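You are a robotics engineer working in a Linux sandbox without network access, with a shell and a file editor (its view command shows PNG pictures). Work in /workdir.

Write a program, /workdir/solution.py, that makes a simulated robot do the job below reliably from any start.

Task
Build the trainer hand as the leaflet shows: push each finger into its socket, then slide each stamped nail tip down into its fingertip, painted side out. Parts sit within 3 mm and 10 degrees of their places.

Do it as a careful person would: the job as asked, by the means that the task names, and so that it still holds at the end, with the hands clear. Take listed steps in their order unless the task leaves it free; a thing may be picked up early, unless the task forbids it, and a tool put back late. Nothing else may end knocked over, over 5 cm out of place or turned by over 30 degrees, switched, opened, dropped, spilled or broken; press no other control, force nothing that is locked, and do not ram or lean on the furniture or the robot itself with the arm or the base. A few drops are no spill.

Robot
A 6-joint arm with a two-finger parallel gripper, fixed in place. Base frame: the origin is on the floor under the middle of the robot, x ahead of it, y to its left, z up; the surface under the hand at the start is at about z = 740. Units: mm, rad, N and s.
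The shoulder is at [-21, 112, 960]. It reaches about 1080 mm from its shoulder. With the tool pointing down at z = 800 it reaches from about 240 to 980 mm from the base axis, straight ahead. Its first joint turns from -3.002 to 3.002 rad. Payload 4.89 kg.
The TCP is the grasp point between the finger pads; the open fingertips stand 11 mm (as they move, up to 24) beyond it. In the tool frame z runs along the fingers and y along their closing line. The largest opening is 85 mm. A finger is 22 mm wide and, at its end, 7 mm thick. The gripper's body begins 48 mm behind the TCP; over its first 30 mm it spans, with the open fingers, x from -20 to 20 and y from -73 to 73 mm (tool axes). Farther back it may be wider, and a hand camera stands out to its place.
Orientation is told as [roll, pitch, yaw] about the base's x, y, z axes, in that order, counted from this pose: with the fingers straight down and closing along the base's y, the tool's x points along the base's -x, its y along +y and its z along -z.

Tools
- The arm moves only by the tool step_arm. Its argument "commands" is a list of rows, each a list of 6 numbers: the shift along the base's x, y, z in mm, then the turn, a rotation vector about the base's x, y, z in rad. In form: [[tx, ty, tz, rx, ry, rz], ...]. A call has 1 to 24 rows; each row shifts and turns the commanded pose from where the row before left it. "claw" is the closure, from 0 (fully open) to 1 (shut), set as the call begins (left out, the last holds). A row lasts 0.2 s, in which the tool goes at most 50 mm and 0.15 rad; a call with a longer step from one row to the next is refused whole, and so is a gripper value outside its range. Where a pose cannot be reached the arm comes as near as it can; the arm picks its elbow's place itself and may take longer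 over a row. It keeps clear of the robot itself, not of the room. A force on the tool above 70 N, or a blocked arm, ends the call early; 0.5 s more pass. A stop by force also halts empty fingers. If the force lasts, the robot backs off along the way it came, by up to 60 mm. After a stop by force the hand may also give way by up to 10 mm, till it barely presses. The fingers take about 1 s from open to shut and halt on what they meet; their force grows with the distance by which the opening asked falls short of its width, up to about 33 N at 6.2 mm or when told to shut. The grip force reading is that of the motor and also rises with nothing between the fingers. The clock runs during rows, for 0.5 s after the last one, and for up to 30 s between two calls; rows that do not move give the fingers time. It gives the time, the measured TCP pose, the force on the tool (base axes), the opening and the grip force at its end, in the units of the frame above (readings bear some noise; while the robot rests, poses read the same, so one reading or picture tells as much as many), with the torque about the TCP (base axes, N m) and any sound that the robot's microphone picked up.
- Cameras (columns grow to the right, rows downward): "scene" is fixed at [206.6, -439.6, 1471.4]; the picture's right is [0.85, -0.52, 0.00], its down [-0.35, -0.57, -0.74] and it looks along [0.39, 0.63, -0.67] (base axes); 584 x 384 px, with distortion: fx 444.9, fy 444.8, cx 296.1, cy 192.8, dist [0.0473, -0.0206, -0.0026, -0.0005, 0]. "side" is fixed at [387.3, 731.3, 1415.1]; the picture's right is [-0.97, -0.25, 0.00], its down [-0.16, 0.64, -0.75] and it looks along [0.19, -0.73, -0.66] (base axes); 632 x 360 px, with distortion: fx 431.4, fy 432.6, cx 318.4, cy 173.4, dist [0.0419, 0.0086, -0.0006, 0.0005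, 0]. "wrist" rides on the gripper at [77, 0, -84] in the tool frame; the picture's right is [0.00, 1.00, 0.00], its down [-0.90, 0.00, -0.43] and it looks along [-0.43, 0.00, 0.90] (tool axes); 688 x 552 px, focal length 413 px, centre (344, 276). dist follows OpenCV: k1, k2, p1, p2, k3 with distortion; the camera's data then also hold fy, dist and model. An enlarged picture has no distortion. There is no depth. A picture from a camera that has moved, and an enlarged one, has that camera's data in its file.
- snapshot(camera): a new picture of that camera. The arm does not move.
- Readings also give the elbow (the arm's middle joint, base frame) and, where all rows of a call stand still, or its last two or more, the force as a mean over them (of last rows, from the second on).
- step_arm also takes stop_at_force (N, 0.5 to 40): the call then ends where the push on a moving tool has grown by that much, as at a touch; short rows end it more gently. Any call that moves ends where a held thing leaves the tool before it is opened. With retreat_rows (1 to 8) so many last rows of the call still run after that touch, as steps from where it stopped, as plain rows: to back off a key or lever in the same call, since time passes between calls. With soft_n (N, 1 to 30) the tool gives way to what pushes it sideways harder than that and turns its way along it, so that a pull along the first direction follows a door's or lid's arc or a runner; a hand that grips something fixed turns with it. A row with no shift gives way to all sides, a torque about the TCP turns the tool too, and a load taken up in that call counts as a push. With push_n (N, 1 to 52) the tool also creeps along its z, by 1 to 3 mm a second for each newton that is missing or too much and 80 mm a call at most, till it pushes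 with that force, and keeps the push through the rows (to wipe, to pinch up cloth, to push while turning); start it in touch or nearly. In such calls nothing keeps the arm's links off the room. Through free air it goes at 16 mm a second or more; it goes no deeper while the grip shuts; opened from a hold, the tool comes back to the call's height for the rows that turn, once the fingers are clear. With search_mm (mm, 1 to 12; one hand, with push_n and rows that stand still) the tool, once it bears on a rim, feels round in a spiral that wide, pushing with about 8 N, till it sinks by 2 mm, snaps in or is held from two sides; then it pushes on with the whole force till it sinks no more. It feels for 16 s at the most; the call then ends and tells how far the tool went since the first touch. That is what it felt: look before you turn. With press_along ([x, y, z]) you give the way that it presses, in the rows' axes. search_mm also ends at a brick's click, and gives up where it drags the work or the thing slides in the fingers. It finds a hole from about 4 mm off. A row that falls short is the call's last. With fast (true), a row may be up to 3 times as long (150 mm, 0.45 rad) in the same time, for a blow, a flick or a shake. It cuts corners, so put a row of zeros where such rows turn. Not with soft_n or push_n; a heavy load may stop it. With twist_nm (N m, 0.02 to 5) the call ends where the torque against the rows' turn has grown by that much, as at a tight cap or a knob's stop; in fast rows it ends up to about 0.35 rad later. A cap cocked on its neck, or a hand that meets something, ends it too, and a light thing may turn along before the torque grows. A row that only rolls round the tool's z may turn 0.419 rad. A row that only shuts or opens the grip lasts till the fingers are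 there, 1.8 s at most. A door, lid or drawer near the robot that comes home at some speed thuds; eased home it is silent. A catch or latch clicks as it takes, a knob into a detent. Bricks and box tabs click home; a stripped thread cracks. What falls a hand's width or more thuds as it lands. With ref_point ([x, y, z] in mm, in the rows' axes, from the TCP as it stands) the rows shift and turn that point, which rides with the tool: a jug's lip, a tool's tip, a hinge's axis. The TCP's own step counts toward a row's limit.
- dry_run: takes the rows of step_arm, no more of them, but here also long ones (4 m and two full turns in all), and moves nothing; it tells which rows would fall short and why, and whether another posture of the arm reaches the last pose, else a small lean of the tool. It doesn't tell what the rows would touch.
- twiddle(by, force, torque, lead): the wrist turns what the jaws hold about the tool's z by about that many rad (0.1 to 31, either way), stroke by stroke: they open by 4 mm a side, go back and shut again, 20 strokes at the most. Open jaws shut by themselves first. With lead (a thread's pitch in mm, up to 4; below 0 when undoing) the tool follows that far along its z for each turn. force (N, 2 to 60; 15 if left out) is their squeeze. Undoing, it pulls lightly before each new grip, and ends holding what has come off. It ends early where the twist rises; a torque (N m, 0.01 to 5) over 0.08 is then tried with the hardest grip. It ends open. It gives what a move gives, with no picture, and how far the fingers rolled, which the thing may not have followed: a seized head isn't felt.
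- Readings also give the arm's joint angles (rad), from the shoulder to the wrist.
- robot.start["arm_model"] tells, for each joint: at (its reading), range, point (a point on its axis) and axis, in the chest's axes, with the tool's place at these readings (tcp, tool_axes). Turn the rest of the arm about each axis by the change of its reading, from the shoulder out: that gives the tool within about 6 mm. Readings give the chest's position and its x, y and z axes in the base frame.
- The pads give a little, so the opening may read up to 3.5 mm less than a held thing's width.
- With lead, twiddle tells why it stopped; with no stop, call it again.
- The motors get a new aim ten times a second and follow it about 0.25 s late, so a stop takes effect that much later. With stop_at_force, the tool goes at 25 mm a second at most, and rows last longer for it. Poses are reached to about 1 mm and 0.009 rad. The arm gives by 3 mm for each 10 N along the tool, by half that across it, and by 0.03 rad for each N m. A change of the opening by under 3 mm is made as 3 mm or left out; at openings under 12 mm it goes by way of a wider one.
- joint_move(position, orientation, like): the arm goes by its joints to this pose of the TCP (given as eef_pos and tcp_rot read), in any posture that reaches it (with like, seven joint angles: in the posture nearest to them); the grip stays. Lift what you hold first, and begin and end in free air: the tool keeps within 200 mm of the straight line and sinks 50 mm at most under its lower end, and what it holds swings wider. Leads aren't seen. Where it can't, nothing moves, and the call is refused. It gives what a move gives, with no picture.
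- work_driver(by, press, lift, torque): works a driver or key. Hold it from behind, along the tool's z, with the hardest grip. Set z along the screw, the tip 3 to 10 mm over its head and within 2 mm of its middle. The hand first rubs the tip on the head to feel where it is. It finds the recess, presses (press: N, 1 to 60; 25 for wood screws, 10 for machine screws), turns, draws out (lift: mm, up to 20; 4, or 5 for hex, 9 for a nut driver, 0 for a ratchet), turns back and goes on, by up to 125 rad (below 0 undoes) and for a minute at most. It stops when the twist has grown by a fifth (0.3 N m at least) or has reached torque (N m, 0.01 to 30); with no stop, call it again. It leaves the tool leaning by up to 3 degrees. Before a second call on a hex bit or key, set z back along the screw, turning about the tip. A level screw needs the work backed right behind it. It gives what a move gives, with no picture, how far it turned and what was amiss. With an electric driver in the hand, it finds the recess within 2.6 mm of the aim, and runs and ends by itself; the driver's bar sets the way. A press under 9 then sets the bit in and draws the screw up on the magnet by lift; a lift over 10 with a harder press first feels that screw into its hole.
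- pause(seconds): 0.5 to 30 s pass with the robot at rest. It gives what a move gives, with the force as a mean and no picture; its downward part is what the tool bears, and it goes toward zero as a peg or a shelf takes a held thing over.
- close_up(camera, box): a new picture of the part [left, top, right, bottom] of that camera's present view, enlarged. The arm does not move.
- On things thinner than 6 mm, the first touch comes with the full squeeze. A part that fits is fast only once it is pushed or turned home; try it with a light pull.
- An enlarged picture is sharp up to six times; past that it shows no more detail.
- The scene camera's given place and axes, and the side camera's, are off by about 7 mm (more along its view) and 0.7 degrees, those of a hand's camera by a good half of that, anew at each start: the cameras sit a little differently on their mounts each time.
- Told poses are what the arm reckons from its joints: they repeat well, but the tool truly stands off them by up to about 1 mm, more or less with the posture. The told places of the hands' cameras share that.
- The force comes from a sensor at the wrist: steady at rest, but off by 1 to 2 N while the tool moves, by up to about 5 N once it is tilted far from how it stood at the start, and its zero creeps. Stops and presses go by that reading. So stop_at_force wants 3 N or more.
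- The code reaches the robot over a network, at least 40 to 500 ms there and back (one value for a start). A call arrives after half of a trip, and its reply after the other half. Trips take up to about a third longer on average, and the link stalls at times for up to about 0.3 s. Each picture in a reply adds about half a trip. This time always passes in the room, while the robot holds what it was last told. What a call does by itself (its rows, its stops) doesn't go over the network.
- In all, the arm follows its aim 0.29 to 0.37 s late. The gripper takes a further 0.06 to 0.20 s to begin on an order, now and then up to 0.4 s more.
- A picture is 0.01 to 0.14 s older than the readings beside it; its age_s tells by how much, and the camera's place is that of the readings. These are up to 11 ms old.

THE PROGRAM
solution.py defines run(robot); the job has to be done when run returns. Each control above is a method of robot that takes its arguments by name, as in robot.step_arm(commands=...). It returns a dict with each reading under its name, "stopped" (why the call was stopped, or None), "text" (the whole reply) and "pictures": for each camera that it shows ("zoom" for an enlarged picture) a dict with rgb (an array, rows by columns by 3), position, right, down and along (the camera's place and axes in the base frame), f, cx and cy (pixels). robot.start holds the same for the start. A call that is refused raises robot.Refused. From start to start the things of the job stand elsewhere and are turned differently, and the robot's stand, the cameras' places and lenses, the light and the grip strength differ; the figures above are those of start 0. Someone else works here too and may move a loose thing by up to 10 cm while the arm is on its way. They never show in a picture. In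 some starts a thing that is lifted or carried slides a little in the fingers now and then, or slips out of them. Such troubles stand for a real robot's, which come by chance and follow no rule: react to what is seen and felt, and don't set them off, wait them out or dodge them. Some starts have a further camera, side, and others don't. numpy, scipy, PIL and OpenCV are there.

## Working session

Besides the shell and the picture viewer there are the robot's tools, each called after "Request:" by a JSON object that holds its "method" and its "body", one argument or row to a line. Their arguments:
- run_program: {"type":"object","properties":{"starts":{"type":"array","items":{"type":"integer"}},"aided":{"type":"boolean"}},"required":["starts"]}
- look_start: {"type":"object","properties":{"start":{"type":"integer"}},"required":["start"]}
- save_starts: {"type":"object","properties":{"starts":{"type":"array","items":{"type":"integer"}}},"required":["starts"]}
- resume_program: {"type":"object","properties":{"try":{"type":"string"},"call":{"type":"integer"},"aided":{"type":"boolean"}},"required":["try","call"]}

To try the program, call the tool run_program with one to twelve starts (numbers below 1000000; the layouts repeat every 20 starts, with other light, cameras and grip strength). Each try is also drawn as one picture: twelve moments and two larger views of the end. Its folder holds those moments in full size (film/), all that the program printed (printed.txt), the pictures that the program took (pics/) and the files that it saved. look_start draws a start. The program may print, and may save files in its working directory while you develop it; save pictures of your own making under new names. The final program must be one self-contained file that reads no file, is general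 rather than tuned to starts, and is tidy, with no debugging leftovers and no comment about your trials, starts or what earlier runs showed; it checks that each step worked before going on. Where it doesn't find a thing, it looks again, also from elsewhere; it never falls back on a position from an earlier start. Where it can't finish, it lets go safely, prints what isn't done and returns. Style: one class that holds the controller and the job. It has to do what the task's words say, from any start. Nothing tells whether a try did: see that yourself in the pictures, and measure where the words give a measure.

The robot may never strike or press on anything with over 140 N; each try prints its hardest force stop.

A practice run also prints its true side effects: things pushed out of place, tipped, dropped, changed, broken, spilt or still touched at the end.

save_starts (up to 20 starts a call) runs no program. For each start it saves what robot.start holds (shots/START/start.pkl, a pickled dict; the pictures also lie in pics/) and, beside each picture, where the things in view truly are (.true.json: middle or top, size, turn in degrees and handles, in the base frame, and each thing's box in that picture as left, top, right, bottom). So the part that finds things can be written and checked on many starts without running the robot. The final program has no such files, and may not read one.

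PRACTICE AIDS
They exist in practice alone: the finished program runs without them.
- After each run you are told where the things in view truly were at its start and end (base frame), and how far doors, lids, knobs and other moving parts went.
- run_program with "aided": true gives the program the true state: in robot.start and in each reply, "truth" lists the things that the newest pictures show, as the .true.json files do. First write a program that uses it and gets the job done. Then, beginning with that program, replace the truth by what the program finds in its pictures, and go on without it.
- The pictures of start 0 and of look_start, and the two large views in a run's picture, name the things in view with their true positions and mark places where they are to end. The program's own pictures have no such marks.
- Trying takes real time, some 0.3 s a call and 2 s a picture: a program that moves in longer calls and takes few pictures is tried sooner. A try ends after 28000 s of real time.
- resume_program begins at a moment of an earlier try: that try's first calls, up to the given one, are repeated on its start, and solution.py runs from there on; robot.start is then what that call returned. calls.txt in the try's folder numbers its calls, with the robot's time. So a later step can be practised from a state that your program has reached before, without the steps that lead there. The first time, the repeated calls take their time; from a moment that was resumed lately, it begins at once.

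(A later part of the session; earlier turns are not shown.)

```bash
cd /workdir; ls; ls runs; ls runs/011_start3; cat off.py; cat base.py
```

```text
base.py
mont.py
off.py
pics
runs
shots
solution.py
start0
w
002_start1
003_start3
004_start3
005_start3
006_start3
007_start3
008_start3
009_start3
010_start3
011_start11
011_start15
011_start17
011_start3
011_start6
011_start7
calls.txt
film
film.png
nfront.pkl
nfront.png
over.pkl
over.png
over2.pkl
over2.png
padc.pkl
padc.png
pads.pkl
pads.png
padz.pkl
padz.png
palm0.pkl
palm0.png
palm1.pkl
palm1.png
palm2.pkl
palm2.png
palm3.pkl
palm3.png
palm4.pkl
palm4.png
pics
printed.txt
rfront.pkl
rfront.png
rtop.pkl
rtop.png
solution.py
steps.npy
truth.pkl
"""offline shape measuring"""
import numpy as np, cv2, pickle
from scipy.spatial.transform import Rotation as Rot
from scipy.optimize import least_squares
from scipy.ndimage import map_coordinates, gaussian_filter1d
def pose(R=np.eye(3), t=(0,0,0)):
    T=np.eye(4); T[:3,:3]=R; T[:3,3]=t; return T
def ex(v): return pose(Rot.from_rotvec(v[3:6]).as_matrix(), v[:3])
def ap(T,P): return np.asarray(P,float)@T[:3,:3].T+T[:3,3]
inv=np.linalg.inv
def load(f):
    p=pickle.load(open(f,'rb'))
    p['T']=pose(Rot.from_matrix(np.c_[p['right'],p['down'],p['along']]).as_matrix(),p['position'])
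    p['img']=cv2.GaussianBlur(np.sqrt(p['rgb'].astype(np.float32)*255),(0,0),0.7)
    return p
def pr(p,Pc): return np.c_[p['cx']+p['f']*Pc[:,0]/Pc[:,2], p['cy']+p['f']*Pc[:,1]/Pc[:,2]]-0.5
def search(p,uv,n,rng):
    s=np.arange(-rng-1,rng+1.01,0.5)
    t=np.c_[-n[:,1],n[:,0]]
    prof=0
    for k in (-1.5,0,1.5):
        q=(uv[:,None]+s[None,:,None]*n[:,None]+k*t[:,None]).astype(np.float32)
        prof=prof+cv2.remap(p['img'],q[...,0],q[...,1],cv2.INTER_LINEAR,borderMode=cv2.BORDER_REPLICATE)/3
    g=np.linalg.norm(prof[:,2:]-prof[:,:-2],axis=2); s=s[1:-1]
    pk=(g[:,1:-1]>=g[:,:-2])&(g[:,1:-1]>=g[:,2:])
    sc=np.where(pk,np.sqrt(g[:,1:-1])*np.exp(-0.5*(s[1:-1]/(0.7*rng))**2),0)
    i=sc.argmax(1)+1; r=np.arange(len(uv))
    a,b,c=g[r,i-1],g[r,i],g[r,i+1]
    d=s[i]+0.25*(a-c)/np.minimum(a-2*b+c,-1e-6)
    h,w=p['img'].shape[:2]
    ok=(sc.max(1)>0)&(b>2.5)&(uv[:,0]>3)&(uv[:,0]<w-4)&(uv[:,1]>3)&(uv[:,1]<h-4)
    return d,np.where(ok,np.minimum(b/10,1),0)
def along(poly,k=3,closed=True):
    poly=np.asarray(poly,float); a=poly; b=np.roll(poly,-1,0)
    if not closed: a,b=a[:-1],b[:-1]
    f=(np.arange(k)+1)/(k+1)
    return (a[:,None]+(b-a)[:,None]*f[None,:,None]).reshape(-1,3), np.repeat(b-a,k,0)
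def gfit(x0,sig,views,fn,ranges,mu=None):
    """fn(x,i)->(P,T) in camera frame"""
    x=np.array(x0,float); mu=x.copy() if mu is None else mu; sig=np.array(sig,float)
    for rng in ranges:
        obs=[]
        for i,p in enumerate(views):
            P,T=fn(x,i); uv=pr(p,P); t=pr(p,P+1e-3*T)-uv; t/=np.linalg.norm(t,axis=1)[:,None]+1e-12
            n=np.c_[t[:,1],-t[:,0]]; r=max(2.0,rng*p['f']/np.median(P[:,2]))
            d,w=search(p,uv,n,r); obs.append((uv+d[:,None]*n,n,w,max(0.4,r/5)))
        def res(x):
            return np.concatenate([((pr(p,fn(x,i)[0])-o[0])*o[1]).sum(1)/o[3] for i,(p,o) in enumerate(zip(views,obs))])
        W=np.concatenate([o[2] for o in obs]); r0=res(x)
        J=np.array([(res(x+np.eye(len(x))[k]*sig[k]*1e-3)-r0)/(sig[k]*1e-3) for k in range(len(x))]).T
        dx=np.zeros(len(x))
        for it in range(8):
            r=r0+J@dx; w=W/(1+r**2)**(1 if it<4 else 2)*0.3
            H=J.T@(J*w[:,None])+np.diag(1/sig**2)
            dx=np.linalg.solve(H,-J.T@(w*r0)-(x-mu)/sig**2)
        x=x+dx
    return x,np.sqrt(np.diag(inv(H))),(np.abs(r[W>0])<1.5).mean()
def draw(p,P,col=(0,255,0),im=None,s=1):
    if im is None: im=cv2.resize(p['rgb'][:,:,::-1],None,fx=s,fy=s,interpolation=cv2.INTER_CUBIC).copy()
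    for u,v in (pr(p,P)+.5)*s-.5:
        if abs(u)<5000 and abs(v)<5000: cv2.circle(im,(int(u*16),int(v*16)),12,col,-1,cv2.LINE_AA,4)
    return im
def dee(r,flat):
    a=np.radians(np.arange(45,316,30)); R=r/np.cos(np.radians(15))
    pts=np.c_[R*np.cos(a),R*np.sin(a)]
    # cut at x=flat between vertex 45deg and 75deg
    p,q=pts[0],pts[1]; c=p+(q-p)*(flat-p[0])/(q[0]-p[0])
    pts[0]=c; pts[-1]=c*[1,-1]
    return pts
def contour(G,eye):
    """G (K,N,3) closed in N. returns index data for points on the contour"""
    du=np.roll(G,-1,1)-np.roll(G,1,1)
    seg=np.diff(G,axis=0); seg/=np.linalg.norm(seg,axis=2,keepdims=True)+1e-9
    dv=np.concatenate([seg[:1],seg[1:]+seg[:-1],seg[-1:]])
    n=np.cross(du,dv); n/=np.linalg.norm(n,axis=2,keepdims=True)+1e-9
    g=(n*(G-eye)).sum(2).ravel(); I=np.arange(g.size).reshape(G.shape[:2])
    a=np.r_[I.ravel(),I[:-1].ravel()]; b=np.r_[np.roll(I,-1,1).ravel(),I[1:].ravel()]
    k=g[a]*g[b]<0; a,b=a[k],b[k]; f=(g[a]/(g[a]-g[b]))[:,None]
    n=n.reshape(-1,3)
    return a,b,f,n[a]*(1-f)+n[b]*f
def sup(n,k=32):
    t=(np.arange(k))*2*np.pi/k
    return np.sign(np.cos(t))*np.abs(np.cos(t))**(2/n), np.sign(np.sin(t))*np.abs(np.sin(t))**(2/n)
def gfit2(x0,sig,views,fn,prep,ranges,mu=None,extra=None):
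    x=np.array(x0,float); mu=x.copy() if mu is None else mu
    for rng in ranges:
        prep(x); x,sd,q=gfit(x,sig,views,fn,[rng],mu)
    return x,sd,q
import numpy as np, cv2, pickle
from scipy.spatial.transform import Rotation as Rot
HOME = np.diag([-1.0, 1.0, -1.0])
class Base:
    loud=False
    def __init__(s, robot):
        s.robot = robot; s.take(robot.start); s.cp, s.cR = s.p.copy(), s.R.copy(); s.n=0
    def take(s, r):
        s.r = r
        if 'eef_pos' in r:
            s.p = np.array(r['eef_pos'], float)
            s.R = Rot.from_euler('xyz', r['tcp_rot']).as_matrix() @ HOME
        return r
    def rows(s, p, R, step=45., turn=0.14):
        d = np.asarray(p, float) - s.cp
        w = Rot.from_matrix(R @ s.cR.T).as_rotvec()
        n = int(max(1, np.ceil(np.linalg.norm(d)/step), np.ceil(np.linalg.norm(w)/turn)))
        return [list(np.r_[d, w]/n)]*n
    def go(s, p, R=None, step=45., turn=0.14, **kw):
        R = s.cR if R is None else R
        rows = s.rows(p, R, step, turn)
        for i in range(0, len(rows), 24):
            s.take(s.robot.step_arm(commands=[[float(x) for x in r] for r in rows[i:i+24]], **kw))
        s.cp, s.cR = np.array(p, float), R
        if np.linalg.norm(s.p-s.cp)>4 and s.r['wrist_force'][2]<5: print('SHORT',s.r['stopped'],s.r['text'][-300:]); s.cp,s.cR=s.p.copy(),s.R.copy()
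        if s.loud: print('go', np.round(p,1), '->', s.p, s.r['tcp_rot'], s.r['stopped'], s.r['wrist_force'], s.r['opening'], s.r['clock'])
        return s.r
    def save(s, name, pic):
        pickle.dump(dict(pic, tcp=s.p, R=s.R), open(name+'.pkl','wb'))
        cv2.imwrite(name+'.png', pic['rgb'][:,:,::-1])
    def zoom(s, name, cam, box):
        r = s.robot.close_up(camera=cam, box=[int(x) for x in box]); s.save(name, r['pictures']['zoom']); return r
    def snap(s, name, cam='wrist'):
        r = s.robot.snapshot(camera=cam); s.save(name, r['pictures'][cam]); return r
def rot(axis, deg): return Rot.from_euler(axis, deg, degrees=True).as_matrix()
CAMP=np.array([77.,0,-84]); 
CAMR=np.array([[0,1,0],[-0.9018,0,-0.432],[-0.432,0,0.9018]]).T
def proj(pic,P):
    d=np.asarray(P,float)-pic['position']; z=d@pic['along']
    return np.stack([pic['cx']+pic['f']*(d@pic['right'])/z, pic['cy']+pic['f']*(d@pic['down'])/z],-1)
def view(b,name,target,yaw,elev,dist,half,off=8):
    """camera looks at target from elevation elev (deg), heading yaw"""
    R=rot('z',yaw)@rot('y',(elev-64.4)+off)@HOME
    dirn=rot('z',yaw)@np.array([np.cos(np.radians(elev)),0,-np.sin(np.radians(elev))])
    R=rot('z',yaw)@rot('y',(elev-64.4)-off)@HOME
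    cam=np.array(target,float)-dirn*dist
    p=cam-R@CAMP
    b.go(p,R); b.take(b.robot.pause(seconds=0.5))
    C=b.R@CAMR; c=dict(position=b.p+b.R@CAMP,right=C[:,0],down=C[:,1],along=C[:,2],f=413,cx=344,cy=276)
    for k,(t,h) in enumerate([(target,half)]):
        u,v=proj(c,t); hp=max(57.4,h*413/dist)
        b.zoom(name,'wrist',[u-hp,v-hp*.8,u+hp,v+hp*.8])
```

```bash
cd /workdir; cat solution.py; cat mont.py; ls w; cat w/rect.py
```

```text
import numpy as np, cv2, pickle
from scipy.spatial.transform import Rotation as Rot
HOME = np.diag([-1.0, 1.0, -1.0])
class Base:
    loud=False
    def __init__(s, robot):
        s.robot = robot; s.take(robot.start); s.cp, s.cR = s.p.copy(), s.R.copy(); s.n=0
    def take(s, r):
        s.r = r
        if 'eef_pos' in r:
            s.p = np.array(r['eef_pos'], float)
            s.R = Rot.from_euler('xyz', r['tcp_rot']).as_matrix() @ HOME
        return r
    def rows(s, p, R, step=45., turn=0.14):
        d = np.asarray(p, float) - s.cp
        w = Rot.from_matrix(R @ s.cR.T).as_rotvec()
        n = int(max(1, np.ceil(np.linalg.norm(d)/step), np.ceil(np.linalg.norm(w)/turn)))
        return [list(np.r_[d, w]/n)]*n
    def go(s, p, R=None, step=45., turn=0.14, **kw):
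        R = s.cR if R is None else R
        rows = s.rows(p, R, step, turn)
        for i in range(0, len(rows), 24):
            s.take(s.robot.step_arm(commands=[[float(x) for x in r] for r in rows[i:i+24]], **kw))
        s.cp, s.cR = np.array(p, float), R
        if np.linalg.norm(s.p-s.cp)>4 and s.r['wrist_force'][2]<5: print('SHORT',s.r['stopped'],s.r['text'][-300:]); s.cp,s.cR=s.p.copy(),s.R.copy()
        if s.loud: print('go', np.round(p,1), '->', s.p, s.r['tcp_rot'], s.r['stopped'], s.r['wrist_force'], s.r['opening'], s.r['clock'])
        return s.r
    def save(s, name, pic):
        pickle.dump(dict(pic, tcp=s.p, R=s.R), open(name+'.pkl','wb'))
        cv2.imwrite(name+'.png', pic['rgb'][:,:,::-1])
    def zoom(s, name, cam, box):
        r = s.robot.close_up(camera=cam, box=[int(x) for x in box]); s.save(name, r['pictures']['zoom']); return r
    def snap(s, name, cam='wrist'):
        r = s.robot.snapshot(camera=cam); s.save(name, r['pictures'][cam]); return r
def rot(axis, deg): return Rot.from_euler(axis, deg, degrees=True).as_matrix()
CAMP=np.array([77.,0,-84]); 
CAMR=np.array([[0,1,0],[-0.9018,0,-0.432],[-0.432,0,0.9018]]).T
def proj(pic,P):
    d=np.asarray(P,float)-pic['position']; z=d@pic['along']
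    return np.stack([pic['cx']+pic['f']*(d@pic['right'])/z, pic['cy']+pic['f']*(d@pic['down'])/z],-1)
def view(b,name,target,yaw,elev,dist,half,off=8):
    """camera looks at target from elevation elev (deg), heading yaw"""
    R=rot('z',yaw)@rot('y',(elev-64.4)+off)@HOME
    dirn=rot('z',yaw)@np.array([np.cos(np.radians(elev)),0,-np.sin(np.radians(elev))])
    R=rot('z',yaw)@rot('y',(elev-64.4)-off)@HOME
    cam=np.array(target,float)-dirn*dist
    p=cam-R@CAMP
    b.go(p,R); b.take(b.robot.pause(seconds=0.5))
    C=b.R@CAMR; c=dict(position=b.p+b.R@CAMP,right=C[:,0],down=C[:,1],along=C[:,2],f=413,cx=344,cy=276)
    for k,(t,h) in enumerate([(target,half)]):
        u,v=proj(c,t); hp=max(57.4,h*413/dist)
        b.zoom(name,'wrist',[u-hp,v-hp*.8,u+hp,v+hp*.8])
def run(robot):
    b = Base(robot)
    tr=robot.start['truth']; pickle.dump(tr,open('truth.pkl','wb'))
    L=[t for t in tr if 'little' in t['name']][0]['centre']; B=np.array([L[0]+20,L[1]-158,748.])
    def look(name,target,off,yaw,half):
        R=rot('z',yaw)@HOME; cam=np.array(target)+rot('z',yaw)@np.array([-off[0],0,off[1]])
        b.go(cam-R@CAMP,R); b.take(robot.step_arm(commands=[[0]*6]*2))
        if not half: b.snap(name)
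        else:
            C=b.R@CAMR; c=dict(position=b.p+b.R@CAMP,right=C[:,0],down=C[:,1],along=C[:,2],f=413,cx=344,cy=276)
            u,v=proj(c,target); h=half*413/np.hypot(*off); v=max(v,h*.8)
            b.zoom(name,'wrist',[u-h,v-h*.8,u+h,v+h*.8])
        p=pickle.load(open(name+'.pkl','rb')); p['opening']=b.r['opening']; p['B']=B; pickle.dump(p,open(name+'.pkl','wb'))
    b.go(np.r_[b.cp[:2],1120])
    look('over',B,(120,480),0,0)
    look('over2',B+[0,200,0],(60,380),0,0)
    look('rtop',B+[-20,200,60],(30,260),0,115)
    look('rfront',B+[-20,200,50],(190,260),0,120)
    look('nfront',B+[-22,-195,20],(170,230),0,110)
    look('pads',B+[-170,0,0],(0,250),0,0)
    b.zoom('padz','wrist',[94,150,594,550])
    b.take(robot.step_arm(commands=[[0]*6],claw=0.75)); b.take(robot.step_arm(commands=[[0]*6]*2))
    b.zoom('padc','wrist',[254,310,434,454]); p=pickle.load(open('padc.pkl','rb')); p['opening']=b.r['opening']; pickle.dump(p,open('padc.pkl','wb'))
    b.go(b.cp+[0,0,80],claw=0)
    for k,(yaw,off) in enumerate([(0,(40,190)),(90,(40,200)),(-90,(40,200)),(0,(170,300)),(0,(130,170))]):
        look(f'palm{k}',B+[0,5,90],off,yaw,100)
    if B[1]==180:
        b.loud=True; rng=np.random.default_rng(0); out=[]
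        b.go([560,200,980],rot('z',90)@HOME); b.loud=False
        for k in range(90):
            d=rng.normal(size=3); d*=rng.uniform(.2,1.6)/np.linalg.norm(d)
            if k>=60: d=d*[.4,.4,0]+[0,0,-2]
            b.go(b.cp+d); b.take(robot.step_arm(commands=[[0]*6])); out.append(np.r_[b.cp,b.p,b.r['tcp_rot'],b.r['joint angles']])
        np.save('steps.npy',out)
import sys, cv2, numpy as np
# mont.py out cols [r] files...
out=sys.argv[1]; cols=int(sys.argv[2]); fs=sys.argv[3:]
rot=False; sc=1
while fs[0] in ('r',) or fs[0].startswith('s='):
    if fs[0]=='r': rot=True
    else: sc=float(fs[0][2:])
    fs=fs[1:]
ims=[cv2.imread(f) for f in fs]
if rot: ims=[cv2.rotate(i,cv2.ROTATE_180) for i in ims]
ims=[cv2.resize(i,None,fx=sc,fy=sc,interpolation=cv2.INTER_AREA) for i in ims]
h=max(i.shape[0] for i in ims); w=max(i.shape[1] for i in ims)
rows=(len(ims)+cols-1)//cols
M=np.zeros((rows*h,cols*w,3),np.uint8)
for k,(i,f) in enumerate(zip(ims,fs)):
    i=i.copy(); cv2.putText(i,f.split('/')[-1][:-4],(3,14),0,0.5,(0,0,255),1)
    M[k//cols*h:k//cols*h+i.shape[0],k%cols*w:k%cols*w+i.shape[1]]=i
cv2.imwrite(out,M)
MOUNT.npy
all_scene0.png
all_scene1.png
all_wrist0.png
all_wrist1.png
cal1.py
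cal2.py
cal3.npy
cal3.py
f_li.png
f_lo.png
f_me.png
f_th.png
fin1.py
grip.py
m.png
m2.png
mount3.npy
pad1.py
rect.py
import sys; sys.path.insert(0,'/workdir')
from off import *
m=np.load('/workdir/w/mount3.npy'); OFF=np.array([-0.84,-0.52,-0.5])
def rect(f,O,U,W,ur,wr,s,g=5):
    p=load(f); M=inv(p['T']@ex(m))
    w,u=np.meshgrid(np.arange(wr[1],wr[0],-1/s),np.arange(ur[0],ur[1],1/s),indexing='ij')
    P=np.array(O)+OFF+u.reshape(-1,1)*np.array(U)+w.reshape(-1,1)*np.array(W)
    uv=pr(p,ap(M,P)).reshape(*u.shape,2).astype(np.float32)
    im=cv2.remap(p['rgb'][:,:,::-1],uv[...,0],uv[...,1],cv2.INTER_CUBIC); o=im.copy()
    for a in np.arange(np.ceil(ur[0]/g)*g,ur[1],g):
        x=int(round((a-ur[0])*s)); cv2.line(o,(x,0),(x,9999),(0,255,0),1); cv2.putText(im,f'{a:.0f}',(x+2,12),0,.4,(0,0,255))
    for a in np.arange(np.ceil(wr[0]/g)*g,wr[1],g):
        y=int(round((wr[1]-a)*s)); cv2.line(o,(0,y),(9999,y),(0,255,0),1); cv2.putText(im,f'{a:.0f}',(2,y-2),0,.4,(0,0,255))
    return cv2.addWeighted(im,.75,o,.25,0)
def ax(d): a=np.radians(d); return np.array([np.cos(a),np.sin(a),0]),np.array([-np.sin(a),np.cos(a),0])
if __name__=='__main__':
    D='/workdir/runs/004_start3/'; Z=(0,0,1)
    ims=[]
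    for f,c,y in (('a_ftop',(575,338,818),8),('a_ftop2',(575,380,832),-22),('a_ftop3',(575,464,846),14)):
        X,Y=ax(y); ims.append(rect(D+f+'.pkl',c,-Y,X,(-12.5,12.5),(-12.5,12.5),20,2))
    X,Y=ax(8)
    r2=[rect(D+'a_ffront2.pkl',np.array((575,338,820))-0*X,(0,-1,0),Z,(-12.5,12.5),(-22,3),20,2),
        rect(D+'a_fside2.pkl',(575,464,848),(-1,0,0),Z,(-12.5,12.5),(-22,3),20,2),
        rect(D+'a_nfront.pkl',(573.5,-15,782),(0,-1,0),Z,(-12.5,12.5),(-23,2),20,2)]
    cv2.imwrite('/workdir/w/m.png',np.vstack([np.hstack(ims),np.hstack(r2)]))
```

```bash
cd /workdir; python mont.py w/m.png 3 s=0.8 runs/011_start{3,6,7,11,15,17}/over.png; python mont.py w/m2.png 3 s=0.8 runs/011_start6/{over2,rtop,rfront,nfront,pads,padz,padc,palm0,palm1,palm2,palm3,palm4}.png
```

```text
(no output)
```

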